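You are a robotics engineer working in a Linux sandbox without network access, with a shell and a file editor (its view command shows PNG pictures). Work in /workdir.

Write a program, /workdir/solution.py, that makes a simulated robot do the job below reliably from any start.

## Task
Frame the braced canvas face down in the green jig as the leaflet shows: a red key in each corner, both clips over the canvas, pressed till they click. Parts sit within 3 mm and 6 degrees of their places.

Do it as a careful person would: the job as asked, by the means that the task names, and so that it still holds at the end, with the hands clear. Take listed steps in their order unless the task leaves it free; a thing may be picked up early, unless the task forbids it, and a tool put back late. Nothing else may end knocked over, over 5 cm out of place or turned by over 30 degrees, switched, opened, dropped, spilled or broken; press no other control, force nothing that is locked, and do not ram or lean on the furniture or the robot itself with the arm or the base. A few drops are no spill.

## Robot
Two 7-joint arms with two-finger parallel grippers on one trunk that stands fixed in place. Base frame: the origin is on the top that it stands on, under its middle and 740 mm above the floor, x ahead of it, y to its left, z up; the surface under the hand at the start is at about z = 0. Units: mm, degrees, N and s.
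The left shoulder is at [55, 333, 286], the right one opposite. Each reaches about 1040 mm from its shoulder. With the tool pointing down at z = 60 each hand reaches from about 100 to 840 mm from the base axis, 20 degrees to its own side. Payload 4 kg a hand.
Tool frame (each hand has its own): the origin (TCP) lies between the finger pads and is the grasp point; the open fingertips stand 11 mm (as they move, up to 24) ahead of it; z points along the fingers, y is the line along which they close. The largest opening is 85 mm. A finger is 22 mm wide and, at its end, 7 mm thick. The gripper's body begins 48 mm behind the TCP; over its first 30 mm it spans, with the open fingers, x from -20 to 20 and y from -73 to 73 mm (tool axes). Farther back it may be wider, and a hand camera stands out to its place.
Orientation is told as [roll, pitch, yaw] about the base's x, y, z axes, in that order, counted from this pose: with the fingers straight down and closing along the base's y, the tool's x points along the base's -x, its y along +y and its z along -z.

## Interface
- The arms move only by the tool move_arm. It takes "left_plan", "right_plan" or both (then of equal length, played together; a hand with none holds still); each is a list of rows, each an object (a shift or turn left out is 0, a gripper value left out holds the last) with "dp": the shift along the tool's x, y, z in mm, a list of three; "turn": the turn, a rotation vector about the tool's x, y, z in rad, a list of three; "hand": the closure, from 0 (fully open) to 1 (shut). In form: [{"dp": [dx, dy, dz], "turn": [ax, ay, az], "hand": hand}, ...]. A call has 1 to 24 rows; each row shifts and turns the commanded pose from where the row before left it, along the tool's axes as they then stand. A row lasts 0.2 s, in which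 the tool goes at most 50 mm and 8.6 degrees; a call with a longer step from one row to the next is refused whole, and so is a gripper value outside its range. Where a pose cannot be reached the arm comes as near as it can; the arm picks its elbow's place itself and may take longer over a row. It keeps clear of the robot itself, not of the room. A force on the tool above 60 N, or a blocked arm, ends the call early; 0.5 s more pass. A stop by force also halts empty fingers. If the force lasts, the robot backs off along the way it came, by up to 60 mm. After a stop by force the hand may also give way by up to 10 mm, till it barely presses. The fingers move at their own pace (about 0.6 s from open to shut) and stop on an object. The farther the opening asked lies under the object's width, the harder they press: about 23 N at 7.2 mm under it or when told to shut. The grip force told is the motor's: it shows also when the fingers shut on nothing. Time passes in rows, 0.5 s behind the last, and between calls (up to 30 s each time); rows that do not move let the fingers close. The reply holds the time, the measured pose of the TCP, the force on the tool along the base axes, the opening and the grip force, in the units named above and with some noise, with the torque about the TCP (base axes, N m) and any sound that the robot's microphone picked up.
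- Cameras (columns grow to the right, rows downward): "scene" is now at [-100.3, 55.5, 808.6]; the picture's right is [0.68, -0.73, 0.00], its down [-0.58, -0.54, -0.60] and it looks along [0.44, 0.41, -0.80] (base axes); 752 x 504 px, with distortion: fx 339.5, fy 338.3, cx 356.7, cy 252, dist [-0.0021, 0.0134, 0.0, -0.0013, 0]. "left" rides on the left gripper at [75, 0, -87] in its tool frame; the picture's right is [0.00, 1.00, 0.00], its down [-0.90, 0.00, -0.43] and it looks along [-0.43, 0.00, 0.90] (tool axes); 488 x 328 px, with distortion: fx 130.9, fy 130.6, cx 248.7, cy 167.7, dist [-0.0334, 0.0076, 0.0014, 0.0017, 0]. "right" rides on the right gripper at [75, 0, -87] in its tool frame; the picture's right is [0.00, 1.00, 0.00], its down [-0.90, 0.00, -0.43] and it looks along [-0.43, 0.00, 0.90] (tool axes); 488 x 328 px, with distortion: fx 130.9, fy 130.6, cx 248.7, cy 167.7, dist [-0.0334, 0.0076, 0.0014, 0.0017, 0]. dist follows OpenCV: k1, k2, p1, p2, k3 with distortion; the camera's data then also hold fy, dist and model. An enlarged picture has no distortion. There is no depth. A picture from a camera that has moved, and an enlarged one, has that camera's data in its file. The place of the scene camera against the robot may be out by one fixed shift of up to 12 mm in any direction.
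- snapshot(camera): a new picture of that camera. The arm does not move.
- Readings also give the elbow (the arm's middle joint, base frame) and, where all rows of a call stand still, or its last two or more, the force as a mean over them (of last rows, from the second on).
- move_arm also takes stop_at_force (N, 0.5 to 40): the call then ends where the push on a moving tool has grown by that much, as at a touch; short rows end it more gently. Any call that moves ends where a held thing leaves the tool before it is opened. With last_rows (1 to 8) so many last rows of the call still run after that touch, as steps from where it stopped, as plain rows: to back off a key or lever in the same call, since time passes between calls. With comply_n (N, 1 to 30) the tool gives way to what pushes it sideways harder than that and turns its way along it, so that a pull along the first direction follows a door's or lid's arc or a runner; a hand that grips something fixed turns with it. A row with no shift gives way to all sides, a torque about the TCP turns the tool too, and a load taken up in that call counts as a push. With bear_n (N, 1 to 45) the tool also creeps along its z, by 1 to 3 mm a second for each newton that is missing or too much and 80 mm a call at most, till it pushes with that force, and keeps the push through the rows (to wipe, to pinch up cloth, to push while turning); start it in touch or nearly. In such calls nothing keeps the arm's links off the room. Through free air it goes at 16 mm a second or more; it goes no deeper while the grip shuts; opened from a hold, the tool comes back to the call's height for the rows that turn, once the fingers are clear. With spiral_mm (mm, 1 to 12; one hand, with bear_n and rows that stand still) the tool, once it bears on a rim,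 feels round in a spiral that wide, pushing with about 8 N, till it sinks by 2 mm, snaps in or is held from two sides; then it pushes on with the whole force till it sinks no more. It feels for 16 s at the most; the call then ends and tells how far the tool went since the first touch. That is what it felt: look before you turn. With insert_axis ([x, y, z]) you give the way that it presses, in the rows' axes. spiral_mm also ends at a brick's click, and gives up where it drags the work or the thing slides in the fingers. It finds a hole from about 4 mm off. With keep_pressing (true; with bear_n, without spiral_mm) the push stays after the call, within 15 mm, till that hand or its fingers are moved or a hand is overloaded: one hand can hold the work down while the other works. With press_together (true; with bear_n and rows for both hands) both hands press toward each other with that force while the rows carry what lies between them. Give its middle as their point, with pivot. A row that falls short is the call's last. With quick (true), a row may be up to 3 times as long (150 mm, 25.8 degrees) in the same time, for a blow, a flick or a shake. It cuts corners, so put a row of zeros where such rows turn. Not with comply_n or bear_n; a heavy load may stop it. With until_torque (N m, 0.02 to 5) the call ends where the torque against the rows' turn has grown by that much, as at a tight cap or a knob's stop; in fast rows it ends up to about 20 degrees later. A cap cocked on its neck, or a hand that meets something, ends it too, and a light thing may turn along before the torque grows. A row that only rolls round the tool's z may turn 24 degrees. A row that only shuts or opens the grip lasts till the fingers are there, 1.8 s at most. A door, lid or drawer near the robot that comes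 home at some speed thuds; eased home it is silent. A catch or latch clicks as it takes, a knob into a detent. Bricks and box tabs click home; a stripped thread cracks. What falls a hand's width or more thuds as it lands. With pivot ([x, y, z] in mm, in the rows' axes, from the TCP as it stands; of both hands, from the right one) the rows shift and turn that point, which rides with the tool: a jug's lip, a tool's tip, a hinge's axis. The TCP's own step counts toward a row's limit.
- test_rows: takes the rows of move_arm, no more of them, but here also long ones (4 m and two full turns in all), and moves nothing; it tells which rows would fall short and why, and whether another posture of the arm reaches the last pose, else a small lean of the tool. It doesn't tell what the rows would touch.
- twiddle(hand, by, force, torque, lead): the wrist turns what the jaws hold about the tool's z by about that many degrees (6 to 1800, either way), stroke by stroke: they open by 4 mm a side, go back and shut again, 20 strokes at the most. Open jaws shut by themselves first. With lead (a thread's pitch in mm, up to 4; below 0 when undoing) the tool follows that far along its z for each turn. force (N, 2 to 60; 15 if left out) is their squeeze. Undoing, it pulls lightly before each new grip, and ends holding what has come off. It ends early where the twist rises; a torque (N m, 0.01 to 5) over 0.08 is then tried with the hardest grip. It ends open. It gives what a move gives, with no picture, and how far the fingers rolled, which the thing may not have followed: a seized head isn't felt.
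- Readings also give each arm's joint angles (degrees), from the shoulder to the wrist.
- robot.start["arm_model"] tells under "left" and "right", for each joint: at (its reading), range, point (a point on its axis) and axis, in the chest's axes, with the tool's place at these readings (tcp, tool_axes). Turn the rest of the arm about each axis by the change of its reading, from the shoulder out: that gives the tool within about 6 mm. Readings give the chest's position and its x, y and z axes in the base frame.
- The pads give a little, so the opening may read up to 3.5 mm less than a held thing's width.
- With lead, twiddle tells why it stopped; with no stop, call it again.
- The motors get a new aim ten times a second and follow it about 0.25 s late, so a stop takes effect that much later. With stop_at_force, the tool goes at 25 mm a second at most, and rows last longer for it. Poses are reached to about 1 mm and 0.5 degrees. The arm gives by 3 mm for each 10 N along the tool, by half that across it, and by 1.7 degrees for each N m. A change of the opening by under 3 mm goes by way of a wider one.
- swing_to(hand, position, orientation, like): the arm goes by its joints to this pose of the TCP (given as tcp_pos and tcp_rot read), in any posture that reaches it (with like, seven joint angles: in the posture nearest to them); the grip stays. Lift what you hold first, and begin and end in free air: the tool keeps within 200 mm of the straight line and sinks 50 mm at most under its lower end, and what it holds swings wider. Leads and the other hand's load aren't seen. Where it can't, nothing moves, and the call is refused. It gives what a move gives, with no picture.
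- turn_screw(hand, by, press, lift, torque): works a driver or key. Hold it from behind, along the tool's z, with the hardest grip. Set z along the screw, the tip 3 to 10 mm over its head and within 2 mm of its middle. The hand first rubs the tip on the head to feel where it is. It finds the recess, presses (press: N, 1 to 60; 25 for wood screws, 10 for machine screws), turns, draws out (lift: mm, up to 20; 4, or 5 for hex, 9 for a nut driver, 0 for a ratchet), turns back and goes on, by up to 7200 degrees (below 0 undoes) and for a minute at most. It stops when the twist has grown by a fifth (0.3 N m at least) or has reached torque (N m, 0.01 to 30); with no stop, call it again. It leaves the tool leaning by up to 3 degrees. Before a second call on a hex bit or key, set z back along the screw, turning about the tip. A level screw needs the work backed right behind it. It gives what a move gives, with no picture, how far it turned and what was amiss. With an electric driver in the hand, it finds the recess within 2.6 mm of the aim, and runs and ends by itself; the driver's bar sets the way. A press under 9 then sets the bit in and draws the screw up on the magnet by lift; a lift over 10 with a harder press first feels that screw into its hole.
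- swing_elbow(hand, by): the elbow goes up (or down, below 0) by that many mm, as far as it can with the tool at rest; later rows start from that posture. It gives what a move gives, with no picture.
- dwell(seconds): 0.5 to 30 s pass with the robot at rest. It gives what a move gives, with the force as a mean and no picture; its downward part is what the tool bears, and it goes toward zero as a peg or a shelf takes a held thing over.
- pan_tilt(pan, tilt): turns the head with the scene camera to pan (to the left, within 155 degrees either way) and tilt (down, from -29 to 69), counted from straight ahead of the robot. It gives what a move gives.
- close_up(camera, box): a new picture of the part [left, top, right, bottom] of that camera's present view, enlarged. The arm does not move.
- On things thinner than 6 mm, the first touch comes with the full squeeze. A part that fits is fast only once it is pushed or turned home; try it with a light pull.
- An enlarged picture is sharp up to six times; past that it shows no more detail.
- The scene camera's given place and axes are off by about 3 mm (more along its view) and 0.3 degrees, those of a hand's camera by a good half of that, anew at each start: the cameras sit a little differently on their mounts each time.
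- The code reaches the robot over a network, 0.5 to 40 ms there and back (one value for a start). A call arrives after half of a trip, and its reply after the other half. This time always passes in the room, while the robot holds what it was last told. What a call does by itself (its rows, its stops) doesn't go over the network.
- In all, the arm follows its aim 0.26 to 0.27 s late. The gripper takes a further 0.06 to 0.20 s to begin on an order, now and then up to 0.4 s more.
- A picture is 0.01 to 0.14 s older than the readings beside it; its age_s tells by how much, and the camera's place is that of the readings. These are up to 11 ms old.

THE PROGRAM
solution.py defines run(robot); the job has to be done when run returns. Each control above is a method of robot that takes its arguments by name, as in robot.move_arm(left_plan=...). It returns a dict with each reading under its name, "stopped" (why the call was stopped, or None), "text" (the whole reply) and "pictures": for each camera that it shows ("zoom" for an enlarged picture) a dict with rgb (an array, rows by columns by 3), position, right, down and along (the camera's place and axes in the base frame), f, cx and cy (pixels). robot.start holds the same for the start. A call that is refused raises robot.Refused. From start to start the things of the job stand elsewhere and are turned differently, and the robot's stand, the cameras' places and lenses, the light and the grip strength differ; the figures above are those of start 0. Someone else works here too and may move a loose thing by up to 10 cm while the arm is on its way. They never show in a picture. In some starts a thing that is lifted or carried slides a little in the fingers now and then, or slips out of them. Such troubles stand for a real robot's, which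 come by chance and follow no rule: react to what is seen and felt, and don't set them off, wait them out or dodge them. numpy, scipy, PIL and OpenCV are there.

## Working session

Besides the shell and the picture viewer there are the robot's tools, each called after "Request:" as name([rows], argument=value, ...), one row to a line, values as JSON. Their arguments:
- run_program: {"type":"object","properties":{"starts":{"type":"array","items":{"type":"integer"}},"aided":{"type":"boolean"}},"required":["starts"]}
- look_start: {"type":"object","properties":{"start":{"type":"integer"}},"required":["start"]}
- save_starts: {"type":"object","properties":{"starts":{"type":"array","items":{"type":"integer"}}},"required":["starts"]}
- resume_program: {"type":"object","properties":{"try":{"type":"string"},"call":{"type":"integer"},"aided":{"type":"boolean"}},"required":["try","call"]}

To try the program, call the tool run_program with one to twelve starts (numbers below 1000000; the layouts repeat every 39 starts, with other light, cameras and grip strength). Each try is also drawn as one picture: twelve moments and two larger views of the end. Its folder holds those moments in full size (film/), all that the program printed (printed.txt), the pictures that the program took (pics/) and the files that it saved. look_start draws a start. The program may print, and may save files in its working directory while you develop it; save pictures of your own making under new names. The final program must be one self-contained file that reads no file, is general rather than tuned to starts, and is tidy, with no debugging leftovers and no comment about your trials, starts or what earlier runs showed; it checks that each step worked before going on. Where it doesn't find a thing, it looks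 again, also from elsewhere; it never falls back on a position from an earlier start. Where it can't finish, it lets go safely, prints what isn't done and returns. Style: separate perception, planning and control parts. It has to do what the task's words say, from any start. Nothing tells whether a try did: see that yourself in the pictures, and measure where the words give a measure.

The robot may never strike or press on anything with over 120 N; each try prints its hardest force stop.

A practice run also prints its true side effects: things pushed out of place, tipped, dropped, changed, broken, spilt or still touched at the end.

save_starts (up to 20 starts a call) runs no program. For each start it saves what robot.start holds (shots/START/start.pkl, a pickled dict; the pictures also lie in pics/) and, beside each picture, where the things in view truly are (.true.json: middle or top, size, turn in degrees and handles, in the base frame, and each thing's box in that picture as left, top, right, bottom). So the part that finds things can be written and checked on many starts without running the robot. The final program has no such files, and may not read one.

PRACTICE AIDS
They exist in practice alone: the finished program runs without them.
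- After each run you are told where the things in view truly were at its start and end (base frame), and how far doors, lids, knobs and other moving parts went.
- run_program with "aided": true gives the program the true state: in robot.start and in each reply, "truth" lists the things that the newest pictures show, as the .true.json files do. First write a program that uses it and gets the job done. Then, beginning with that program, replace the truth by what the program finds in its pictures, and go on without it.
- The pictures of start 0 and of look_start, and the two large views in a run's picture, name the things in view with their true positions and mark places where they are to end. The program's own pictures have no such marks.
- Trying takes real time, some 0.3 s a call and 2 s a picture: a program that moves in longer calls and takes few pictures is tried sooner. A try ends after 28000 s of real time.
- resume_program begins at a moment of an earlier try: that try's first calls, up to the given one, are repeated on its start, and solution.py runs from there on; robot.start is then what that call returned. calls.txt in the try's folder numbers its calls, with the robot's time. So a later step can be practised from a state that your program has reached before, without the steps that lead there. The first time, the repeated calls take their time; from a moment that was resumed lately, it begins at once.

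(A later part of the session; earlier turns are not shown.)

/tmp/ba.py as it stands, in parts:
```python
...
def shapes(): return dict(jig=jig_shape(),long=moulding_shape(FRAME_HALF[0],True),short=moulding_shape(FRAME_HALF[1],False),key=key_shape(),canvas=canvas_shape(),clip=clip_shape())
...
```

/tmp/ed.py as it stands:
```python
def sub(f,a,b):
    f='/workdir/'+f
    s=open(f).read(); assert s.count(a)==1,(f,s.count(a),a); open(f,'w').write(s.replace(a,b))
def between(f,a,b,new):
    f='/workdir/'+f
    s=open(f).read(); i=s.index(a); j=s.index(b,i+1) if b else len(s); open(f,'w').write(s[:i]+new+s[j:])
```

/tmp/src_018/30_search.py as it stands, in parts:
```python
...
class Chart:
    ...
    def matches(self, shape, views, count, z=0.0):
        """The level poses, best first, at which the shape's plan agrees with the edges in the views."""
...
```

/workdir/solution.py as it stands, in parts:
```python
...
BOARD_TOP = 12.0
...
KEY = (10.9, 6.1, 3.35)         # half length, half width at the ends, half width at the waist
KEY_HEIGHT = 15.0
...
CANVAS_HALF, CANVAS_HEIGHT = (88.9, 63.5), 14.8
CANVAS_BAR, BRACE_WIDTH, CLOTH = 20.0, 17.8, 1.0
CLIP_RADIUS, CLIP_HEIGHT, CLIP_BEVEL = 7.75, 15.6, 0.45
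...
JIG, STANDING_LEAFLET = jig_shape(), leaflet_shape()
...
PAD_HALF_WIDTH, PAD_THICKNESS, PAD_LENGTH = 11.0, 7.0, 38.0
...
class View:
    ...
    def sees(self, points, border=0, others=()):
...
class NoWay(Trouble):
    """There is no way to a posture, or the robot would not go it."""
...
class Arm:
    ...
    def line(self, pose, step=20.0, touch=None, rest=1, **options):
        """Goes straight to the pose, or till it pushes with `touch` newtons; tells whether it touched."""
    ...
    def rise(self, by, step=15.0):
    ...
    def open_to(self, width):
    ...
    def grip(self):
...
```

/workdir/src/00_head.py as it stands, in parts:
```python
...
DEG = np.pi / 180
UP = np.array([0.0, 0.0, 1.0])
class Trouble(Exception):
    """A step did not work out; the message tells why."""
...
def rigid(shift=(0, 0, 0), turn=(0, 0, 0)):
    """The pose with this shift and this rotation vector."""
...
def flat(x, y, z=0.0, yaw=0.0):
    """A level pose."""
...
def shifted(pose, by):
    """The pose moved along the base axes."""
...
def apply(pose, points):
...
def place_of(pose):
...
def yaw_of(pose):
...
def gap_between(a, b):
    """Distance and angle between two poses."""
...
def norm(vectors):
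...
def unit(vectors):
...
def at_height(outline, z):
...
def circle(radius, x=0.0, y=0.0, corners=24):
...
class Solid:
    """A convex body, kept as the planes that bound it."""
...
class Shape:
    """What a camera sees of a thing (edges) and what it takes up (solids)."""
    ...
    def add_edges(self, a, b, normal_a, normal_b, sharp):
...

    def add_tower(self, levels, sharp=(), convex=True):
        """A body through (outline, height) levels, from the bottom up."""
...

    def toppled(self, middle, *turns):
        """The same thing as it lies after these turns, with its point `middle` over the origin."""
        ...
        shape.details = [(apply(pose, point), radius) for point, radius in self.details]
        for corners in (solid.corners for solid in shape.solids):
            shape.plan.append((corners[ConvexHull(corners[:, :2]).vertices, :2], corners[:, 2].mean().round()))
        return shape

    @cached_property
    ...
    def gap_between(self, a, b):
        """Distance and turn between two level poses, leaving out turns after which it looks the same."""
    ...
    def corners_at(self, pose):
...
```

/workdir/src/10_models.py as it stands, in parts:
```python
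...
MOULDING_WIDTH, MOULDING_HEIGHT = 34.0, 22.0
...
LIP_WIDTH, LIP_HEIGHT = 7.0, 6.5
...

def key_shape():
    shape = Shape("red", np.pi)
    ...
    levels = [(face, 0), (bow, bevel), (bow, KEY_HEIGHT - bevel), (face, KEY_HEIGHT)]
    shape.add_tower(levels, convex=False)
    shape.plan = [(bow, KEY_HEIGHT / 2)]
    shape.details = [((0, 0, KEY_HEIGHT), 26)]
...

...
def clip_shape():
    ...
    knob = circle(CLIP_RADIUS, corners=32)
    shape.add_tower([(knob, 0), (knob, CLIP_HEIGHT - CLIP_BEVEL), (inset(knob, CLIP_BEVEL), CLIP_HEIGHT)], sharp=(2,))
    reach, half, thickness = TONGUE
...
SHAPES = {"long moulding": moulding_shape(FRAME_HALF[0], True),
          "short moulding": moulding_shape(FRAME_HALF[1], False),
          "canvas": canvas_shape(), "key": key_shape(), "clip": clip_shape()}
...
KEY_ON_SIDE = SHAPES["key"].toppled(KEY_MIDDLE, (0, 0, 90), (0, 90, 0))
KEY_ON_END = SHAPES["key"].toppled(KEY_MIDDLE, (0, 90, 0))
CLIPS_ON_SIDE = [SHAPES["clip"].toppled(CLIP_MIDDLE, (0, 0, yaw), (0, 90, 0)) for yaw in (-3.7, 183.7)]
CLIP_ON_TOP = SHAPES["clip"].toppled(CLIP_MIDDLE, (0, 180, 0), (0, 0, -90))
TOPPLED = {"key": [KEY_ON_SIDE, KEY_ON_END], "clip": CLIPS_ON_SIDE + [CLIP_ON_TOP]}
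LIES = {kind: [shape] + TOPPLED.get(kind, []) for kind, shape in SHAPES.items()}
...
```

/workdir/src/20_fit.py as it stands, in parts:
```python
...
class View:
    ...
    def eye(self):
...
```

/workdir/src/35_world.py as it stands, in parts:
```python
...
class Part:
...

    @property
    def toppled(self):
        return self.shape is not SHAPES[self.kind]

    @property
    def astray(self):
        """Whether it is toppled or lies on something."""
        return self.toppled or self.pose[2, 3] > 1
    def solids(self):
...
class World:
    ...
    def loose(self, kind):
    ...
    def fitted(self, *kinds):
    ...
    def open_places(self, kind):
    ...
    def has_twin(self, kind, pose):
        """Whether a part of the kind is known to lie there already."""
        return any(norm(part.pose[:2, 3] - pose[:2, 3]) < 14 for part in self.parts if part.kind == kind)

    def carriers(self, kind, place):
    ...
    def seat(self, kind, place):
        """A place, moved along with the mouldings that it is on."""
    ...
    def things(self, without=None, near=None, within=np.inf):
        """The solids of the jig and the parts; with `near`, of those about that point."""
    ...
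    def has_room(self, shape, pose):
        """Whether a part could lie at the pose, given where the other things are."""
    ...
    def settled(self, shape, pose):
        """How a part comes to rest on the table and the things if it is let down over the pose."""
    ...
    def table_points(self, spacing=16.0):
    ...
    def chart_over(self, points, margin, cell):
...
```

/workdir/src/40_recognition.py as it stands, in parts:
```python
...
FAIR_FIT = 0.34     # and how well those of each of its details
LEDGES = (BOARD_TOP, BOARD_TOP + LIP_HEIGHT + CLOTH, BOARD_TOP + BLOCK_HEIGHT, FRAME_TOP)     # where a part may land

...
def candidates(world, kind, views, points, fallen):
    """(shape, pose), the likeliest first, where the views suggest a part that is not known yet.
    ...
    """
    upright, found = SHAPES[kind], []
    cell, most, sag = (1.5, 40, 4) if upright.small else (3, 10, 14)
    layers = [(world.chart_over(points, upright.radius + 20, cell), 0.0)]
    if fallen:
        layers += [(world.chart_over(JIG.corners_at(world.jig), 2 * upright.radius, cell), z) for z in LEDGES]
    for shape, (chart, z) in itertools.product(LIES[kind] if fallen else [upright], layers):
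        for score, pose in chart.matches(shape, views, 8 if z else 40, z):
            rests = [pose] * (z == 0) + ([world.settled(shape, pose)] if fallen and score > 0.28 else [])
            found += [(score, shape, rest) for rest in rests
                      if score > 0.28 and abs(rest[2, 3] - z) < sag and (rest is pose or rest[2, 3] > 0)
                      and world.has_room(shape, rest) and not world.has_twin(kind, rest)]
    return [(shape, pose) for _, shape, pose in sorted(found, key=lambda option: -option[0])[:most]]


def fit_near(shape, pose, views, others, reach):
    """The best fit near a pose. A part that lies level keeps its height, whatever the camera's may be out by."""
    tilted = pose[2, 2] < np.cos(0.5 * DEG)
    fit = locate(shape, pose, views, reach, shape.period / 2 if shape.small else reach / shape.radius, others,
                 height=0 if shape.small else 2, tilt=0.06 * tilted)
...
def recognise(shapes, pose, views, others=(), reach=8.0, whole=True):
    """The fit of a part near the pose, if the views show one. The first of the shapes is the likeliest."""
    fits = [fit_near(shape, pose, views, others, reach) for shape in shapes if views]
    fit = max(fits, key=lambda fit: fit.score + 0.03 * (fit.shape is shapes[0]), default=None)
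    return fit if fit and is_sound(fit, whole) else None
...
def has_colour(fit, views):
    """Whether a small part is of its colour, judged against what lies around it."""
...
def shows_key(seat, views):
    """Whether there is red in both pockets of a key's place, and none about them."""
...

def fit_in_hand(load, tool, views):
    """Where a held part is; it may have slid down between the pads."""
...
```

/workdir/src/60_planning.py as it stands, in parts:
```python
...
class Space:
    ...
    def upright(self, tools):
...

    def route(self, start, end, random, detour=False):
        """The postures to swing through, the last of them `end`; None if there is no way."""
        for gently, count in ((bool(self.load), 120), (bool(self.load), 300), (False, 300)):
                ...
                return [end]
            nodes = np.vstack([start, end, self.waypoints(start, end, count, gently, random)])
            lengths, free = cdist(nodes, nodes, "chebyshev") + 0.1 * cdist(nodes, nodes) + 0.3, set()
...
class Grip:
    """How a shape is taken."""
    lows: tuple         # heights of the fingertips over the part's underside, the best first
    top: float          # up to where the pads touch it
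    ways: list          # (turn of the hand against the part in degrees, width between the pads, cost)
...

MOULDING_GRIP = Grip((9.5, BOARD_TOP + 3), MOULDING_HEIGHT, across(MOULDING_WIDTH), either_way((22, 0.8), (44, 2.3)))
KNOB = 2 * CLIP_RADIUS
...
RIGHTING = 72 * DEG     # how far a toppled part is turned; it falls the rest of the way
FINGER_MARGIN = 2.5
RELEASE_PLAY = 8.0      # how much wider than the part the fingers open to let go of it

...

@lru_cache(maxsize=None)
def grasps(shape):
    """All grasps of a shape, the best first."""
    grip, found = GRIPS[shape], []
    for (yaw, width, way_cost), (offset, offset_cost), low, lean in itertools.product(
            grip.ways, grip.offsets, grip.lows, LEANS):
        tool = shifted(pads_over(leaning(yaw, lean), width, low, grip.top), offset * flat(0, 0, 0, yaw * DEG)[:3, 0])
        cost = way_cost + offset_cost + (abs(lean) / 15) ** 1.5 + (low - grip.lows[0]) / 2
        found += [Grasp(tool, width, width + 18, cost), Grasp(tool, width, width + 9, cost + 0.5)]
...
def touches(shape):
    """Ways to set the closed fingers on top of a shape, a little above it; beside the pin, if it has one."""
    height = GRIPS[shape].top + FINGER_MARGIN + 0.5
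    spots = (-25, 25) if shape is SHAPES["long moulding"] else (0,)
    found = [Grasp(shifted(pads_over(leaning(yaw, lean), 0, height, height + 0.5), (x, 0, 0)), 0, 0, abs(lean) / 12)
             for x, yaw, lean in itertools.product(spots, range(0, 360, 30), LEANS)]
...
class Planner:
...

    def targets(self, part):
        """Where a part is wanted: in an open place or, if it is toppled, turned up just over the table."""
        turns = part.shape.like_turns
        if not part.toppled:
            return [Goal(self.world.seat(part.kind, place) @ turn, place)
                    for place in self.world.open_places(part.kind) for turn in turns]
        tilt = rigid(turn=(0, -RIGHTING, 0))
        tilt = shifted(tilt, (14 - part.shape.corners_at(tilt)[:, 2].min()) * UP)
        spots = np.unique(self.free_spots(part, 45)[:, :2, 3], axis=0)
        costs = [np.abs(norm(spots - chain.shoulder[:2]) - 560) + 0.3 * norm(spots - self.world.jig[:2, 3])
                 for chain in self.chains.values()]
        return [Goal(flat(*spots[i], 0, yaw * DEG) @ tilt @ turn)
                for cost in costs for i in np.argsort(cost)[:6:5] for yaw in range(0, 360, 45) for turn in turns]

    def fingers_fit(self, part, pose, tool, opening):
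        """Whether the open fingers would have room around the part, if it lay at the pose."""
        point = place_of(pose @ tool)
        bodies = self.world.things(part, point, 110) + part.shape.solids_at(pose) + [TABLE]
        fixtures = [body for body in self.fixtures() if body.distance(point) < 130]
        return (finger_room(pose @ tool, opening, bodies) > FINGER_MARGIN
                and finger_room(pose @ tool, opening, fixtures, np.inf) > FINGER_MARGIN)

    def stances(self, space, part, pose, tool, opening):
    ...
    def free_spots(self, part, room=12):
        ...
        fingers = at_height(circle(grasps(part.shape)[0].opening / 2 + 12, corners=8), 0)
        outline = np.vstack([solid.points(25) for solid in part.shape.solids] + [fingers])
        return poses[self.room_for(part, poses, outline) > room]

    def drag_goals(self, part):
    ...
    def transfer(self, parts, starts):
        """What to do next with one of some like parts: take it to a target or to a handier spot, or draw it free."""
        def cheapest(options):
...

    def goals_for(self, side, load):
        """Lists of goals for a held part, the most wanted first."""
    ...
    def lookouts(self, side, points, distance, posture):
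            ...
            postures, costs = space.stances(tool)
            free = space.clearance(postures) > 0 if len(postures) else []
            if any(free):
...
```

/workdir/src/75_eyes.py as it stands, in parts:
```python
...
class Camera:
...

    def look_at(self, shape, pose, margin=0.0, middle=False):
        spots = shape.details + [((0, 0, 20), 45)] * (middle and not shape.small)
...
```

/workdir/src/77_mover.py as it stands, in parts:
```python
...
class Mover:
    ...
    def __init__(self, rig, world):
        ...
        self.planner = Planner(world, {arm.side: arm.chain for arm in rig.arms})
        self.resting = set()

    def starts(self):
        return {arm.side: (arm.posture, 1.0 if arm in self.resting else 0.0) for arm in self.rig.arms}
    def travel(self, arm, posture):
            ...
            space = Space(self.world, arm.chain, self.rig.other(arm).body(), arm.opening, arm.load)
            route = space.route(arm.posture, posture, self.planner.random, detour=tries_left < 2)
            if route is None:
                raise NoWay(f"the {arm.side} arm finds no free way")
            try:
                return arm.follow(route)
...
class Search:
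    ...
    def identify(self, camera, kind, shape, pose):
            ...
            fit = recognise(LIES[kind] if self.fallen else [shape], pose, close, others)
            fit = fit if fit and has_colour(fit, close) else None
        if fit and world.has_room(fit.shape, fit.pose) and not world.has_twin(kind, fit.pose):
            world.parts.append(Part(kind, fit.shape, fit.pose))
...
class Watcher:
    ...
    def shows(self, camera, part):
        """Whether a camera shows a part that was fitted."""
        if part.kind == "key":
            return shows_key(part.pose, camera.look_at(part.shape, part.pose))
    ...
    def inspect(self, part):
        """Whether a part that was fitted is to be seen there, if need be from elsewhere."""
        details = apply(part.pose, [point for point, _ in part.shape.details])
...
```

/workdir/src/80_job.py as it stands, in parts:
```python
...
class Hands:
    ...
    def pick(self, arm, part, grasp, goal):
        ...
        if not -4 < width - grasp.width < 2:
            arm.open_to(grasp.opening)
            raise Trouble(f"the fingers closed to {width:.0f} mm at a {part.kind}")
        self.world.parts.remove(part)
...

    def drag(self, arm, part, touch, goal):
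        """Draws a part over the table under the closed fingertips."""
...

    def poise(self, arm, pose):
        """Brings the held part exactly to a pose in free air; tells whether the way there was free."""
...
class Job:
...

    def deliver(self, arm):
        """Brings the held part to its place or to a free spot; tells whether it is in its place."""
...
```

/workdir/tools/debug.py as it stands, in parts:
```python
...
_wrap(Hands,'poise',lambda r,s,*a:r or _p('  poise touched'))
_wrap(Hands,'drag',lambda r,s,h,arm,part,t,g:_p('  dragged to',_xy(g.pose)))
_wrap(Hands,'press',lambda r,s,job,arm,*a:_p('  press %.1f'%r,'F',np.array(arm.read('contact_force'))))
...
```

View /workdir/view/a.png

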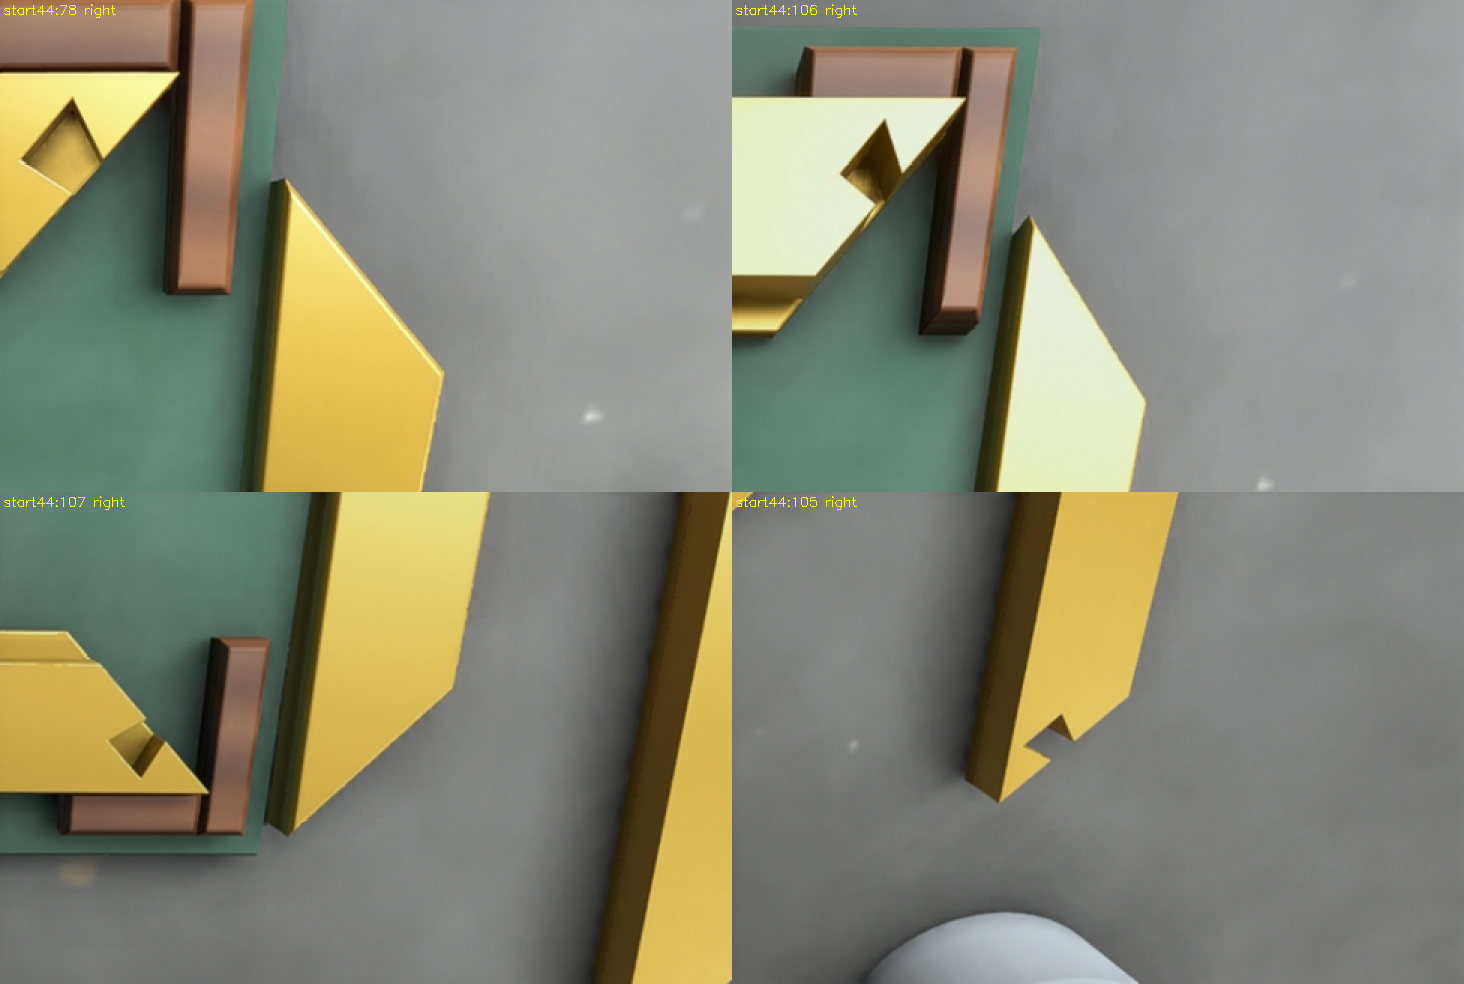

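```bash
cd /workdir; cp -r src /tmp/src_020; cat > /tmp/e1.py <<'EOF'
exec(open('/tmp/ed.py').read())
between('src/00_head.py','    def add_tower(','    def toppled(','''    def add_loft(self, rings, sharp_rings=(), sharp_ribs=False):
        """The edges of a body through rings of corners, each anticlockwise about the way to the next."""
        first, last = (unit(np.cross(ring, np.roll(ring, -1, 0)).sum(0)) for ring in (rings[0], rings[-1]))
        sides = [unit(np.cross(np.roll(low, -1, 0) - low, high - low)) for low, high in zip(rings, rings[1:])]
        faces = [-first] + sides + [last]
        for i, ring in enumerate(rings):
            self.add_edges(ring, np.roll(ring, -1, 0), faces[i], faces[i + 1], i in sharp_rings)
        for low, high, side in zip(rings, rings[1:], sides):
            self.add_edges(low, high, np.roll(side, 1, 0), side, sharp_ribs)

    def add_tower(self, levels, sharp_rings=()):
        """A convex body through (outline, height) levels, from the bottom up."""
        rings = [at_height(outline, z) for outline, z in levels]
        self.add_loft(rings, sharp_rings)
        self.solids.append(Solid(np.vstack(rings)))

''')
sub('src/00_head.py','''        for corners in (solid.corners for solid in shape.solids):
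            shape.plan.append((corners[ConvexHull(corners[:, :2]).vertices, :2], corners[:, 2].mean().round()))
        return shape
''','''        if self.small:
            shape.plan = [(corners[ConvexHull(corners[:, :2]).vertices, :2], corners[:, 2].mean().round())
                          for corners in (solid.corners for solid in shape.solids)]
        else:
            shape.plan = [(edge[:2, :2], 4 * round(edge[:2, 2].mean() / 4)) for edge in shape.edges
                          if edge[2:, 2].max() > 0.8 and norm(edge[0, :2] - edge[1, :2]) > 30]
        return shape
''')
sub('src/10_models.py','''    shape.add_tower(levels, convex=False)
''','''    shape.add_loft([at_height(outline, z) for outline, z in levels])
''')
sub('src/10_models.py','''CLIP_HEIGHT)], sharp=(2,))''','''CLIP_HEIGHT)], (2,))''')
sub('src/10_models.py','''def key_shape():''','''def rolled_moulding(upright, angle):
    """A moulding that lies on its back, or has rolled from there toward its outer side (-y) by an angle."""
    outer, inner, lip = -MOULDING_WIDTH / 2, MOULDING_WIDTH / 2, MOULDING_WIDTH / 2 + LIP_WIDTH
    profile = np.array([(outer, 0), (lip, 0), (lip, LIP_HEIGHT), (inner, LIP_HEIGHT),
                        (inner, MOULDING_HEIGHT), (outer, MOULDING_HEIGHT)])
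    reach = upright.solids[0].corners[:, 0].max() - (profile[:, 0] - outer)
    shape = Shape(upright.cue)
    shape.add_loft([np.c_[-reach, profile], np.c_[reach, profile]], (0, 1), True)
    shape.solids = upright.solids
    shape.details = [((x, 0, MOULDING_HEIGHT / 2), radius) for (x, _, _), radius in upright.details]
    return shape.toppled((0, LIP_WIDTH / 2, MOULDING_HEIGHT / 2), (0, 180, 0), (angle, 0, 0))


def key_shape():''')
sub('src/10_models.py','''TOPPLED = {"key": [KEY_ON_SIDE, KEY_ON_END], "clip": CLIPS_ON_SIDE + [CLIP_ON_TOP]}''','''ROLLED = {kind: [rolled_moulding(SHAPES[kind], angle) for angle in angles]
          for kind, angles in (("long moulding", (90, 20, -30)), ("short moulding", (90, 0)))}
TOPPLED = {"key": [KEY_ON_SIDE, KEY_ON_END], "clip": CLIPS_ON_SIDE + [CLIP_ON_TOP], **ROLLED}''')
between('src/40_recognition.py','''    fits = [fit_near(shape, pose, views, others, reach) for shape in shapes if views]''','''    fit = max(fits,''','''    fits = []
    for shape in shapes if views else ():
        for yaw in (0,) if shape.small or shape in SHAPES.values() else (0, np.pi):
            fits.append(fit_near(shape, pose @ flat(0, 0, 0, yaw), views, others, reach))
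        if shape is shapes[0] and min([fits[0].score] + fits[0].detail_scores) > PLAIN_FIT:
            break
''')
sub('src/40_recognition.py','''LEDGES =''','''PLAIN_FIT = 0.75    # above which there is no need to try other shapes
LEDGES =''')
EOF
python3 /tmp/e1.py; cat > /tmp/t30.py <<'EOF'
exec(open('/workdir/tools/dev.py').read())
for k,l in ROLLED.items():
    for s in l:
        c=s.corners_at(np.eye(4)); print(NAME[s],c.min(0),c.max(0),[(o.round().tolist(),h) for o,h in s.plan])
L=load_log('020_start44')['log']
w=world_of(L[106]); print([(p.kind,p.pose[:2,3],p.place) for p in w.parts if 'mould' in p.kind])
views=[view_of(L[i]) for i in (106,107)]
t=time.time()
pts=w.table_points(); pts=pts[norm(pts[:,:2]-(280,129))<260]
c=candidates(w,'short moulding',views,pts,True); print(time.time()-t)
for s,P in c[:5]:
    print(NAME[s],P[:3,3],yaw_of(P)/DEG)
s,P=c[0]
for sh in LIES['short moulding']:
    f=fit_near(sh,P,views,w.things(near=place_of(P),within=140),16); print(NAME[sh],f.pose[:3,3],yaw_of(f.pose)/DEG,f.score,f.detail_scores)
f=recognise(LIES['short moulding'],P,views,w.things(near=place_of(P),within=140),16)
sheet([overlay(v,[(f.shape,f.pose)]) for v in views],2)
EOF
timeout 300 python3 /tmp/t30.py
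```

```text
long moulding1 [-123.9  -11.     0. ] [123.9  18.   41. ] [([[83.0, -11.0], [-83.0, -11.0]], 40), ([[83.0, -5.0], [-83.0, -4.0]], 40), ([[90.0, -5.0], [-90.0, -4.0]], 32), ([[90.0, 11.0], [-90.0, 11.0]], 32)]
long moulding2 [-123.9   -23.03    0.  ] [123.9   17.72  35.29] [([[124.0, -23.0], [83.0, 16.0]], 28), ([[-124.0, -23.0], [-83.0, 16.0]], 28), ([[124.0, -23.0], [-124.0, -23.0]], 20), ([[83.0, 16.0], [-83.0, 16.0]], 36)]
long moulding3 [-123.9   -23.25   -0.  ] [123.9   23.25  36.36] [([[124.0, -12.0], [83.0, 23.0]], 28), ([[-124.0, -12.0], [-83.0, 23.0]], 28), ([[124.0, -12.0], [-124.0, -12.0]], 36), ([[83.0, 23.0], [-83.0, 23.0]], 16)]
short moulding1 [-98.5 -11.    0. ] [98.5 11.  41. ] [([[58.0, -11.0], [-58.0, -11.0]], 40), ([[58.0, -5.0], [-58.0, -4.0]], 40), ([[64.0, -5.0], [-64.0, -4.0]], 32), ([[64.0, 11.0], [-64.0, 11.0]], 32)]
short moulding2 [-98.5 -20.5   0. ] [98.5 20.5 22. ] [([[98.0, -20.0], [58.0, 20.0]], 24), ([[-98.0, -20.0], [-58.0, 20.0]], 24), ([[98.0, -20.0], [-98.0, -20.0]], 24), ([[58.0, 20.0], [-58.0, 20.0]], 24)]
[('short moulding', array([200.7 ,  21.27]), None), ('long moulding', array([377.99, 299.23]), 1), ('long moulding', array([213.53, 299.94]), 0)]
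4.273576498031616
short moulding1 [198.2   54.91   0.  ] -176.7685247656105
short moulding1 [183.2   51.93   0.  ] -176.7685247656105
short moulding1 [216.2   54.87   0.  ] -176.7685247656105
short moulding1 [231.21  57.85   0.  ] -176.7685247656105
short moulding1 [168.19  48.96   0.  ] -170.10185032432784
short moulding [205.41  69.66   0.  ] -174.46237206293836 0.4353194809831549 []
short moulding1 [202.55  58.65   0.  ] -174.45503379293115 0.3716865680102604 [np.float64(0.2771873367079348), np.float64(0.17213719789859241)]
short moulding2 [196.18  72.28   0.  ] -174.4703918001819 0.3385261808536021 [np.float64(0.3223073211714252)]Traceback (most recent call last):
  File "/tmp/t30.py", line 17, in <module>
    sheet([overlay(v,[(f.shape,f.pose)]) for v in views],2)
                       ^^^^^^^
AttributeError: 'NoneType' object has no attribute 'shape'
```

```bash
cd /workdir; cat > /tmp/e2.py <<'EOF'
exec(open('/tmp/ed.py').read())
between('src/00_head.py','''            shape.plan = [(edge[:2, :2], 4''','''        return shape
''','''            upper = [np.linspace(a, b, int(abs(b[2] - a[2]) / 11) + 2) for a, b, *normals in shape.edges
                     if max(normal[2] for normal in normals) > 0.6 and norm(b[:2] - a[:2]) > 30]
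            shape.plan = [(np.array([a[:2], b[:2]]), 5.5 * round((a[2] + b[2]) / 11))
                          for edge in upper for a, b in zip(edge, edge[1:])]
''')
EOF
python3 /tmp/e2.py; cat > /tmp/t30.py <<'EOF'
exec(open('/workdir/tools/dev.py').read())
for k,l in ROLLED.items():
    for s in l: print(NAME[s],sorted({h for o,h in s.plan}),len(s.plan))
L=load_log('020_start44')['log']
w=world_of(L[106])
for ix in ((106,107),range(64,78),range(79,104)):
    views=[view_of(L[i]) for i in ix]; print([L[i]['cam'][0] for i in ix])
    pts=w.table_points(); pts=pts[norm(pts[:,:2]-(280,129))<260]
    ch=w.chart_over(pts,120,3)
    for sh in LIES['short moulding']:
        t=time.time(); m=ch.matches(sh,views,40); m=[(s,P) for s,P in m if w.has_room(sh,P) and not w.has_twin('short moulding',P)]
        print(NAME[sh],'%.1fs'%(time.time()-t),' '.join('%.2f(%.0f %.0f|%.0f)'%(s,P[0,3],P[1,3],yaw_of(P)/DEG) for s,P in m[:5]))
        if m:
            P=m[0][1]; f=fit_near(sh,P,views,w.things(near=place_of(P),within=140),16); print('    ',f.pose[:3,3],yaw_of(f.pose)/DEG,f.score,np.array(f.detail_scores))
EOF
timeout 400 python3 /tmp/t30.py
```

```text
long moulding1 [5.5, 11.0, 16.5, 22.0, 27.5, 33.0, 38.5] 20
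long moulding2 [22.0, 27.5, 33.0] 6
long moulding3 [16.5, 22.0, 33.0, 38.5] 6
short moulding1 [5.5, 11.0, 16.5, 22.0, 27.5, 33.0, 38.5] 20
short moulding2 [22.0] 4
['r', 'r']
short moulding 0.4s 0.44(282 130|-177) 0.37(267 133|179) 0.35(297 133|-177) 0.31(252 130|179) 0.31(315 133|-177)
     [281.56 131.4    0.  ] -178.89795848245242 0.48476748370309747 [0.04 0.31]
short moulding1 1.2s 0.70(207 55|-173) 0.69(192 52|-173) 0.66(222 58|-173) 0.64(174 52|-177) 0.57(240 58|-173)
     [207.87  59.22   0.  ] -174.4648454181384 0.3634679726077634 [0.16 0.26]
short moulding2 0.4s 0.67(279 130|180) 0.48(294 133|-176) 0.47(264 133|180) 0.40(312 133|-176) 0.39(249 130|180)
     [279.47 128.9    0.  ] -178.83040828332244 0.6701104005040979 [0.7  0.57]
['r', 'r', 'r', 'r', 'r', 'r', 'r', 'r', 'r', 'r', 'r', 'r', 'r', 'r']
short moulding 0.7s 0.58(66 145|-133) 0.55(78 157|-133) 0.52(90 169|-133) 0.51(54 133|-138) 0.48(102 181|-138)
     [ 61.37 142.14   0.  ] -134.96988592416565 0.8163400983169261 [0.   0.78]
short moulding1 2.2s 0.62(324 -20|-173) 0.58(63 178|44) 0.58(339 -17|-173) 0.58(243 61|-173) 0.57(309 -23|-173)
     [317.52 -18.38   0.  ] -176.3424952878686 0.2262261099382157 [0.08 0.04]
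short moulding2 0.6s 0.68(60 139|-137) 0.65(72 151|-133) 0.62(84 163|-133) 0.59(96 175|-133) 0.58(279 130|180)
     [ 63.81 139.64   0.  ] -134.97699644229814 0.52218888560043 [0.72 0.31]
['r', 'r', 'r', 'r', 's', 's', 's', 's', 's', 's', 'r', 'r', 'r', 'r', 'r', 'r', 'r', 'r', 'r', 'r', 'r', 'r', 'r', 'r', 'r']
short moulding 0.9s 0.58(282 130|-177) 0.53(264 130|179) 0.49(300 130|-177) 0.44(246 130|179) 0.44(315 133|-177)
     [278.17 130.25   0.  ] -179.05457198065724 0.47814521190518655 [0.3  0.09]
short moulding1 3.4s 0.58(198 49|5) 0.58(312 -47|-177) 0.57(213 52|5) 0.56(327 -44|-173) 0.55(180 49|5)
     [196.83  48.97   0.  ] 5.465536577890839 0.23047439694150704 [0.12 0.17]
short moulding2 0.7s 0.83(279 127|180) 0.68(294 130|-176) 0.67(264 130|180) 0.57(312 130|-176) 0.56(249 127|180)
     [279.75 128.47   0.  ] -178.88790936028582 0.8000284264199314 [0.71 0.79]
```

```bash
cd /workdir; cat > /tmp/e3.py <<'EOF'
exec(open('/tmp/ed.py').read())
sub('src/00_head.py','int(abs(b[2] - a[2]) / 11) + 2','int(abs(b[2] - a[2]) / 18) + 2')
# ---- candidates: a quota for each way of lying
between('src/40_recognition.py','''    upright, found = SHAPES[kind], []''','''def fit_near(''','''    upright, found = SHAPES[kind], []
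    cell, most, sag = (1.5, 30, 4) if upright.small else (3, 10, 14)
    layers = [(world.chart_over(points, upright.radius + 20, cell), 0.0)]
    if fallen:
        layers += [(world.chart_over(JIG.corners_at(world.jig), 2 * upright.radius, cell), z) for z in LEDGES]
    for shape in LIES[kind] if fallen else [upright]:
        options = []
        for chart, z in layers:
            for score, pose in chart.matches(shape, views, 8 if z else 40, z):
                rests = [pose] * (z == 0) + ([world.settled(shape, pose)] if fallen and score > 0.28 else [])
                options += [(score, shape, rest) for rest in rests
                            if score > 0.28 and abs(rest[2, 3] - z) < sag and (rest is pose or rest[2, 3] > 0)
                            and world.has_room(shape, rest) and not world.has_twin(kind, rest)]
        found += sorted(options, key=lambda option: -option[0])[:most if shape is upright else most // 2]
    return [(shape, pose) for _, shape, pose in sorted(found, key=lambda option: -option[0])]


''')
# ---- grips
sub('src/60_planning.py','''    lows: tuple         # heights of the fingertips over the part's underside, the best first
''','''    lows: list          # (height of the fingertips over the part's underside, cost)
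''')
between('src/60_planning.py','MOULDING_GRIP = Grip(','LEANS = ','''def moulding_grip(shape):
    """Across, with the fingertips low or else over the edge of the jig's board."""
    width = MOULDING_WIDTH if shape in SHAPES.values() else np.ptp(shape.solids[0].corners[:, 1].tolist()
                                                                    + shape.solids[1].corners[:, 1].tolist())
    return Grip([(9.5, 0), (BOARD_TOP + 3, 2.75)], MOULDING_HEIGHT, across(width), either_way((22, 0.8), (44, 2.3)))


KNOB = 2 * CLIP_RADIUS
TO_CAMERA = [(-4, 0), (2, 1)]       # offsets that keep the pads off the table when a part is turned up
RISKY = 20.0                        # the cost of a grasp that is only tried when nothing else is left
GRIPS = {
    **{shape: moulding_grip(shape) for kind in ROLLED for shape in LIES[kind]},
    SHAPES["canvas"]: Grip([(5, 0)], CANVAS_HEIGHT, lengthwise(BRACE_WIDTH), either_way((15, 0.5))),
    SHAPES["key"]: Grip([(4.8, 0), (10, RISKY)], KEY_HEIGHT, lengthwise(2 * KEY[0]) + across(2 * KEY[1], 2.5),
                        either_way((6, 4))),
    KEY_ON_SIDE: Grip([(3, 0)], 2 * KEY[1], across(2 * KEY[0]) + lengthwise(KEY_HEIGHT, 1), TO_CAMERA),
    KEY_ON_END: Grip([(3, 0)], 2 * KEY[0], across(2 * KEY[1]) + lengthwise(KEY_HEIGHT, 1), TO_CAMERA),
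    SHAPES["clip"]: Grip([(5.5, 0)], CLIP_HEIGHT, [(yaw - 90, KNOB, abs(yaw) / 120) for yaw in range(-150, 181, 30)],
                         either_way((6, 4))),
    CLIP_ON_TOP: Grip([(3, 0)], CLIP_HEIGHT, across(KNOB), TO_CAMERA),
    **{shape: Grip([(3, 0)], KNOB, across(KNOB), either_way((8.5, 0), (11, 1))) for shape in CLIPS_ON_SIDE}}
''')
sub('src/60_planning.py','''(offset, offset_cost), low, lean in itertools.product(''','''(offset, offset_cost), (low, low_cost), lean in itertools.product(''')
sub('src/60_planning.py','''cost = way_cost + offset_cost + (abs(lean) / 15) ** 1.5 + (low - grip.lows[0]) / 2''','''cost = way_cost + offset_cost + low_cost + (abs(lean) / 15) ** 1.5''')
sub('src/60_planning.py','''FINGER_MARGIN = 2.5
''','''ROLL = 36.0             # how far the edge of a toppled moulding is drawn to roll it over
FINGER_MARGIN = 2.5
''')
sub('src/60_planning.py','''    height = GRIPS[shape].top + FINGER_MARGIN + 0.5
    spots = (-25, 25) if shape is SHAPES["long moulding"] else (0,)
''','''    height = max(solid.corners[:, 2].max() for solid in shape.solids[:2]) + FINGER_MARGIN + 0.5
    spots = (-25, 25) if shape is SHAPES["long moulding"] else (0,)
''')
sub('src/60_planning.py','''@lru_cache(maxsize=None)
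def gripper_skin(''','''def edge_touches(shape, overlap=4.0):
    """Ways to set the closed fingers a little above the upper edge of a shape's -y side, just overlapping it."""
    corners = shape.corners_at(np.eye(4))
    _, y, z = corners[np.argmax(corners @ (0, -1, 1))]
    return [Grasp(shifted(pads_over(leaning(yaw, 0), 0, z + 4.5, z + 5), (0, y + overlap - half, 0)), 0, 0, 0)
            for yaw, half in zip(range(0, 360, 90), 2 * (PAD_THICKNESS, PAD_HALF_WIDTH))]


def footprint(part):
    """Points all over a part and, if it is to be rolled over, over the table that this takes."""
    points = np.vstack([solid.points(25) for solid in part.shape.solids])
    return np.vstack([points - (0, y, 0) for y in ((0, 20, 40, 60) if part.rolled else (0,))])


@lru_cache(maxsize=None)
def gripper_skin(''')
between('src/60_planning.py','''    def targets(self, part):''','''    def fingers_fit(''','''    def targets(self, part):
        """Where a part is wanted: in an open place or, if it is toppled, where it can be set up again."""
        turns = part.shape.like_turns
        if not part.toppled:
            return [Goal(self.world.seat(part.kind, place) @ turn, place)
                    for place in self.world.open_places(part.kind) for turn in turns]
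        if part.rolled:
            return [Goal(pose) for pose in self.handiest(self.free_spots(part), np.s_[:10])]
        tilt = rigid(turn=(0, -RIGHTING, 0))
        tilt = shifted(tilt, (14 - part.shape.corners_at(tilt)[:, 2].min()) * UP)
        spots = np.array([flat(x, y) for x, y in np.unique(self.free_spots(part, 45)[:, :2, 3], axis=0)])
        return [Goal(spot @ flat(0, 0, 0, yaw * DEG) @ tilt @ turn)
                for spot in self.handiest(spots, np.s_[:6:5]) for yaw in range(0, 360, 45) for turn in turns]

    def handiest(self, poses, ranks):
        """For each arm, the poses of these ranks when sorted by how easy they are to work at."""
        places = poses.reshape(-1, 4, 4)[:, :2, 3]
        costs = [np.abs(norm(places - chain.shoulder[:2]) - 560) + 0.3 * norm(places - self.world.jig[:2, 3])
                 for chain in self.chains.values()]
        return [poses[i] for cost in costs for i in np.argsort(cost)[ranks]]

''')
sub('src/60_planning.py','''        outline = np.vstack([solid.points(25) for solid in part.shape.solids] + [fingers])
        return poses[self.room_for(part, poses, outline) > room]
''','''        return poses[self.room_for(part, poses, np.vstack([footprint(part), fingers])) > room]

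    def roll_goals(self, part):
        """Where to draw the edge of a toppled moulding, if there is room to roll it over where it lies."""
        free = part.rolled and part.pose[2, 3] < 1 and self.room_for(part, part.pose[None], footprint(part))[0] > 2
        return [Goal(part.pose @ flat(0, -ROLL))] if free else []
''')
between('src/60_planning.py','''        """What to do next with one of some like parts''','''    def goals_for(''','''        """What to do next with one of some like parts.

        In this order: roll it over, take it to a target, take it to a handier spot, or draw it free.
        """
        def cheapest(options):
            return min(filter(None, options), key=lambda option: option.cost, default=None)

        def staging(choices):
            return cheapest(self.direct([part], self.staging_goals(part, side, finishers), {side: start}, choices)
                            for part, (side, start) in itertools.product(parts, starts.items()))

        shape, targets = parts[0].shape, self.targets(parts[0])
        finishers = self.finishers(parts[0], targets)
        if not finishers:
            return None
        safe, risky = ([grasp for grasp in grasps(shape) if (grasp.cost >= RISKY) == wanted] for wanted in (False, True))
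        return (self.direct(parts[:1], self.roll_goals(parts[0]), starts, edge_touches(shape))
                or self.direct(parts, targets, starts, safe, max(4.0, finishers[-1][0].cost + 0.1))
                or staging(safe)
                or self.direct(parts, targets, starts, safe)
                or cheapest(self.direct([part], self.drag_goals(part), starts, touches(shape)) for part in parts)
                or staging(risky))

''')
sub('src/60_planning.py','''            free = space.clearance(postures) > 0 if len(postures) else []''','''            free = space.clearance(postures) > 8 if len(postures) else []''')
sub('src/35_world.py','''    @property
    def astray(self):''','''    @property
    def rolled(self):
        """Whether it is a toppled moulding."""
        return self.shape in ROLLED.get(self.kind, ())

    @property
    def astray(self):''')
sub('src/35_world.py','''        """Whether a part of the kind is known to lie there already."""
        return any(norm(part.pose[:2, 3] - pose[:2, 3]) < 14 for part in self.parts if part.kind == kind)
''','''        """Whether a part of the kind is known to lie there already; one key may lie on another that is fitted."""
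        known = self.loose(kind) if kind == "key" else self.loose(kind) + self.fitted(kind)
        return any(norm(part.pose[:2, 3] - pose[:2, 3]) < 14 for part in known)
''')
sub('src/77_mover.py','''            fit = fit if fit and has_colour(fit, close) else None
''','''            fit = fit if fit and has_colour(fit, close) and not is_fitted_key(world, fit, close) else None
''')
sub('src/40_recognition.py','''def fit_in_hand(''','''def is_fitted_key(world, fit, views):
    """Whether what looks like a loose key is only one that sits in its place."""
    return fit.shape.cue == "red" and any(norm(key.pose[:2, 3] - fit.pose[:2, 3]) < 14 and shows_key(key.pose, views)
                                          for key in world.fitted("key"))


def fit_in_hand(''')
# ---- route hints
sub('src/60_planning.py','''    def route(self, start, end, random, detour=False):
        """The postures to swing through, the last of them `end`; None if there is no way."""''','''    def route(self, start, end, known, random, detour=False):
        """The postures to swing through, perhaps some known ones, and at last `end`; None if there is no way."""''')
sub('src/60_planning.py','''np.vstack([start, end, self.waypoints(start, end, count, gently, random)])''','''np.vstack([start, end, self.waypoints(start, end, count, gently, random), *known[:(count > 120) * 8]])''')
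sub('src/77_mover.py','''        self.resting = set()
''','''        self.resting = set()
        self.trails = {arm: [] for arm in rig.arms}     # the postures that each arm came through, the latest first
''')
sub('src/77_mover.py','''            route = space.route(arm.posture, posture, self.planner.random, detour=tries_left < 2)
            if route is None:
                raise NoWay(f"the {arm.side} arm finds no free way")
''','''            route = space.route(arm.posture, posture, self.trails[arm], self.planner.random, detour=tries_left < 2)
            if route is None:
                raise NoWay(f"the {arm.side} arm finds no free way")
            self.trails[arm][:0] = route[-2::-1] + [arm.posture]
''')
# ---- seeing a part that the hovering hand hides
sub('src/77_mover.py','''        """Whether a camera shows a part that was fitted."""
        if part.kind == "key":''','''        """Whether a camera shows a part where it should be."""
        if part.kind == "key" and part.place is not None:''')
sub('src/77_mover.py','''        """Whether a part that was fitted is to be seen there, if need be from elsewhere."""''','''        """Whether a part is to be seen where it should be, if need be from elsewhere."""''')
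sub('src/75_eyes.py','''    def look_at(self, shape''','''    def has_in_sight(self, shape, pose):
        """Whether a good share of one of a thing's details would show in a picture."""
        ring, outlook = at_height(circle(8, corners=12), 0), self.outlook()
        return any(outlook.sees(apply(pose, point) + ring, 3).mean() > 0.45 for point, _ in shape.details)

    def look_at(self, shape''')
between('src/80_job.py','''        arm.open_to(grasp.opening)
        for other in self.world.parts:''','''    def deliver(self, arm):''','''        arm.open_to(max(grasp.opening, 30))
        for other in self.world.parts:
            if other is not part and other.rough:
                if finger_room(planned @ grasp.tool, grasp.opening, other.solids()) < 15:
                    self.watcher.measure(camera, other)
        hidden = not camera.has_in_sight(shape, planned)
        if hidden and part.rough and self.watcher.inspect(part):
            return
        if part.rough if hidden else not self.watcher.measure(camera, part):
            self.forget(part)
            raise Trouble(f"a {kind} is not where it was seen")
        distance, angle = gap_between(planned, part.pose)
        if part.shape is shape and distance < 20 and angle < 12 * DEG:
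            if self.planner.fingers_fit(part, part.pose, grasp.tool, grasp.opening):
                self.take(arm, transfer, planned)

    def take(self, arm, transfer, planned):
        part, grasp, goal = transfer.part, transfer.grasp, transfer.goal
        arm.open_to(grasp.opening)
        if grasp.width:
            self.hands.pick(arm, part, grasp, goal)
            return
        self.hands.drag(arm, part, grasp, place_of(goal.pose) - place_of(planned))
        if part.rolled:
            self.forget(part)

''')
between('src/80_job.py','''    def drag(self, arm, part, touch, goal):''','''    def poise(''','''    def drag(self, arm, part, touch, shift):
        """Draws a part over the table under the closed fingertips; drawn by its edge, it rolls over."""
        if not self.approach(arm, part, part.pose @ touch.tool, beyond=9):
            raise Trouble(f"the fingers found no {part.kind} to draw along")
        height = arm.aim[2, 3] + lift_from(part.pose) - 5
        arm.line(shifted(arm.aim, shift * (1, 1, 0)), step=1.6 if part.rolled else 5, bear_n=4)
        part.pose, arm.aim = shifted(part.pose, shift * (1, 1, 0)), arm.pose
        arm.rise(height - arm.aim[2, 3])

''')
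sub('tools/debug.py',"""lambda r,s,h,arm,part,t,g:_p('  dragged to',_xy(g.pose))""","""lambda r,s,h,arm,part,t,g:_p('  dragged to',_xy(part.pose))""")
EOF
python3 /tmp/e3.py; grep -n "route(" tools/*.py | head; cat > tools/hook_roll.py <<'EOF'
# topple mouldings on purpose (by rolling them the wrong way), then let the job go on
def _wrong_roll(job,part,sign):
    sh=part.shape; c=sh.corners_at(np.eye(4)); c=c[np.abs(c[:,0])>20]
    _,y,z=c[np.argmax(c@(0,sign,0.9))]
    T=[Grasp(shifted(pads_over(leaning(yaw,0),0,z+4.5,z+5),(0,y-sign*(4-half),0)),0,0,0) for yaw,half in zip(range(0,360,90),2*(7,11))]
    tr=job.planner.direct([part],[Goal(part.pose@flat(0,sign*36))],job.mover.starts(),T)
    arm=job.rig.arm(tr.side); job.mover.go(arm,tr.posture); arm.open_to(30)
    cam=job.watcher.cameras[arm]
    if not cam.calibrated: job.watcher.calibrate(arm); job.mover.go(arm,tr.posture)
    P=part.pose; job.watcher.measure(cam,part)
    if gap_between(P,part.pose)[1]>1: _p('flipped frame'); return _wrong_roll(job,part,sign)
    arm.open_to(0)
    job.hands.approach(arm,part,part.pose@tr.grasp.tool,beyond=9)
    h=arm.aim[2,3]+70
    arm.line(shifted(arm.aim,part.pose[:3,1]*sign*36),step=1.6,bear_n=4); _p('WRONG ROLL z %.1f'%(arm.pose[2,3]-h+70)); arm.aim=arm.pose; arm.rise(h-arm.aim[2,3]); arm.open_to(50)
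    cam.zoom(cam.size/2-(0,25),1.6)
    job.forget(part); k=part.kind; known=list(job.world.parts); lost,job.lost=job.lost,None; job.watcher.find(*lost)
    new=[p for p in job.world.parts if p not in known][0]; _p('NOW',_NAME[new.shape],_xy(new.pose)); return new
def _stage(job,part):
    pl=job.planner
    goals=[Goal(P) for P in pl.handiest(pl.free_spots(part,75),np.s_[:12])]
    for _ in range(3):
        tr=pl.direct([part],goals,job.mover.starts(),grasps(part.shape)); arm=job.rig.arm(tr.side); cam=job.watcher.cameras[arm]
        if cam.calibrated: break
        job.watcher.calibrate(arm)
    job.mover.go(arm,tr.posture); arm.open_to(tr.grasp.opening); job.watcher.measure(cam,part); job.hands.pick(arm,part,tr.grasp,tr.goal); job.deliver(arm)
_ts=Job.take_stock
def _ts2(job):
    _ts(job)
    if not hasattr(job,'did'):
        job.did=1
        kind=KINDS[int(round(job.world.jig[1,3]/50))%len(KINDS)]
        part=min(job.world.loose(kind),key=lambda p:min(abs(norm(p.pose[:2,3]-a.chain.shoulder[:2])-480) for a in job.rig.arms))
        _stage(job,part)
        part=_wrong_roll(job,part,-1)
        if part.shape is ROLLED[kind][0]: part=_wrong_roll(job,part,1)
    return True
Job.take_stock=_ts2
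EOF
cat > tools/build.sh <<'EOF'
#!/bin/bash
# usage: build.sh [final | "python prelude" [hookfile]]
cd /workdir
if [ "$1" = final ]; then cat src/*.py > solution.py; else (cat src/*.py; echo "$1"; cat tools/debug.py; [ -n "$2" ] && cat "$2") > solution.py; fi
python3 -c "import ast;ast.parse(open('solution.py').read())" && python3 -m pyflakes solution.py 2>/dev/null | head
EOF
tools/build.sh "LIMIT=600; STOP_AFTER='key'; KINDS=['long moulding','short moulding']" tools/hook_roll.py; cat tools/plan_all.py | head -40; python3 - <<'EOF'
import pickle
J=pickle.load(open('/workdir/tools/jigs.pkl','rb'))
print({k:(round(P[0,3]),round(P[1,3])) for k,P in (J.items() if isinstance(J,dict) else enumerate(J))})
EOF
```

```text
tools/plan_all.py:7:        r=Space(w,C[side],C[o].body(q[o]),opening,load).route(q[side],end,P.random)
tools/stress.py:26:        r=Space(w,C[side],C[o].body(q[o]),opening,load).route(q[side],end,P.random)
exec(open('/workdir/tools/dev.py').read())
for k in map(int,sys.argv[1:]):
    w,C,q=true_world(k); P=Planner(w,C); out=[]; t00=time.time()
    print('layout',k,'jig',w.jig[:2,3].round(),round(yaw_of(w.jig)/DEG),len(w.parts))
    def go(side,end,load=None,opening=50):
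        o='left' if side=='right' else 'right'; t0=time.time()
        r=Space(w,C[side],C[o].body(q[o]),opening,load).route(q[side],end,P.random)
        if r is None: pickle.dump((k,side,q[side],end,q[o],opening,[(p.kind,p.pose,p.place) for p in w.parts],load and (w.parts.index(load.part),load.in_tool)),open('/tmp/none_%d_%d.pkl'%(k,len(w.fitted(*PLACES))),'wb'))
        T=0 if r is None else sum(np.abs(a-b).max() for a,b in zip([q[side]]+r,r))/DEG/20
        q[side]=end; return ('NONE' if r is None else '%d/%.0fs'%(len(r),T))+('[%.1f]'%(time.time()-t0) if time.time()-t0>1 else '')
    print('  park',[ (go(s,P.rest(s)),round(q[s][0]/DEG)) for s in C]); cur=None
    for kind in PLACES:
        n=0
        while w.loose(kind) and n<8:
            n+=1; t0=time.time()
            tr=P.transfer(w.loose(kind),{s:(q[s],0 if s==cur else 1) for s in C}); t1=time.time()-t0
            if tr is None: print('  ',kind,'NO PLAN',[p.pose[:2,3].round() for p in w.loose(kind)],w.open_places(kind),'%.1f'%t1); break
            pk=go(cur,P.rest(cur)) if cur not in (None,tr.side) else ''
            cur=tr.side; a=go(cur,tr.posture); load=Load(tr.part,tr.grasp,inverse(tr.grasp.tool),tr.goal)
            g,put=P.delivery(cur,load,q[cur]); b=go(cur,put,load,tr.grasp.width) if tr.grasp.width else 'DRAG'
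            lean=np.degrees(np.arccos(-tr.grasp.tool[2,2]))
            if tr.grasp.cost>3 or g.place is None or 'NONE' in a+b+pk or '[' in a+b+pk or t1>8 :
                print('  ',kind,tr.part.pose[:2,3].round(),cur,'->',g.place,g.pose[:2,3].round(),'lean %.0f gc %.1f cost %.1f'%(lean,tr.grasp.cost,tr.cost),pk,a,b,'t %.1f'%t1)
            tr.part.pose=g.pose; tr.part.place=g.place
    print('  total %.0f s'%(time.time()-t00))
{0: (301, 403), 1: (289, -91), 2: (293, 297), 3: (291, 2), 4: (352, 221), 5: (305, 299), 6: (248, 353), 7: (296, -105), 8: (297, -95), 9: (290, -98), 10: (288, -7), 11: (287, -105), 12: (293, 292), 13: (294, -3), 14: (296, 394), 15: (302, 304), 16: (290, 393), 17: (304, -57), 18: (342, 213), 19: (295, -97)}
```

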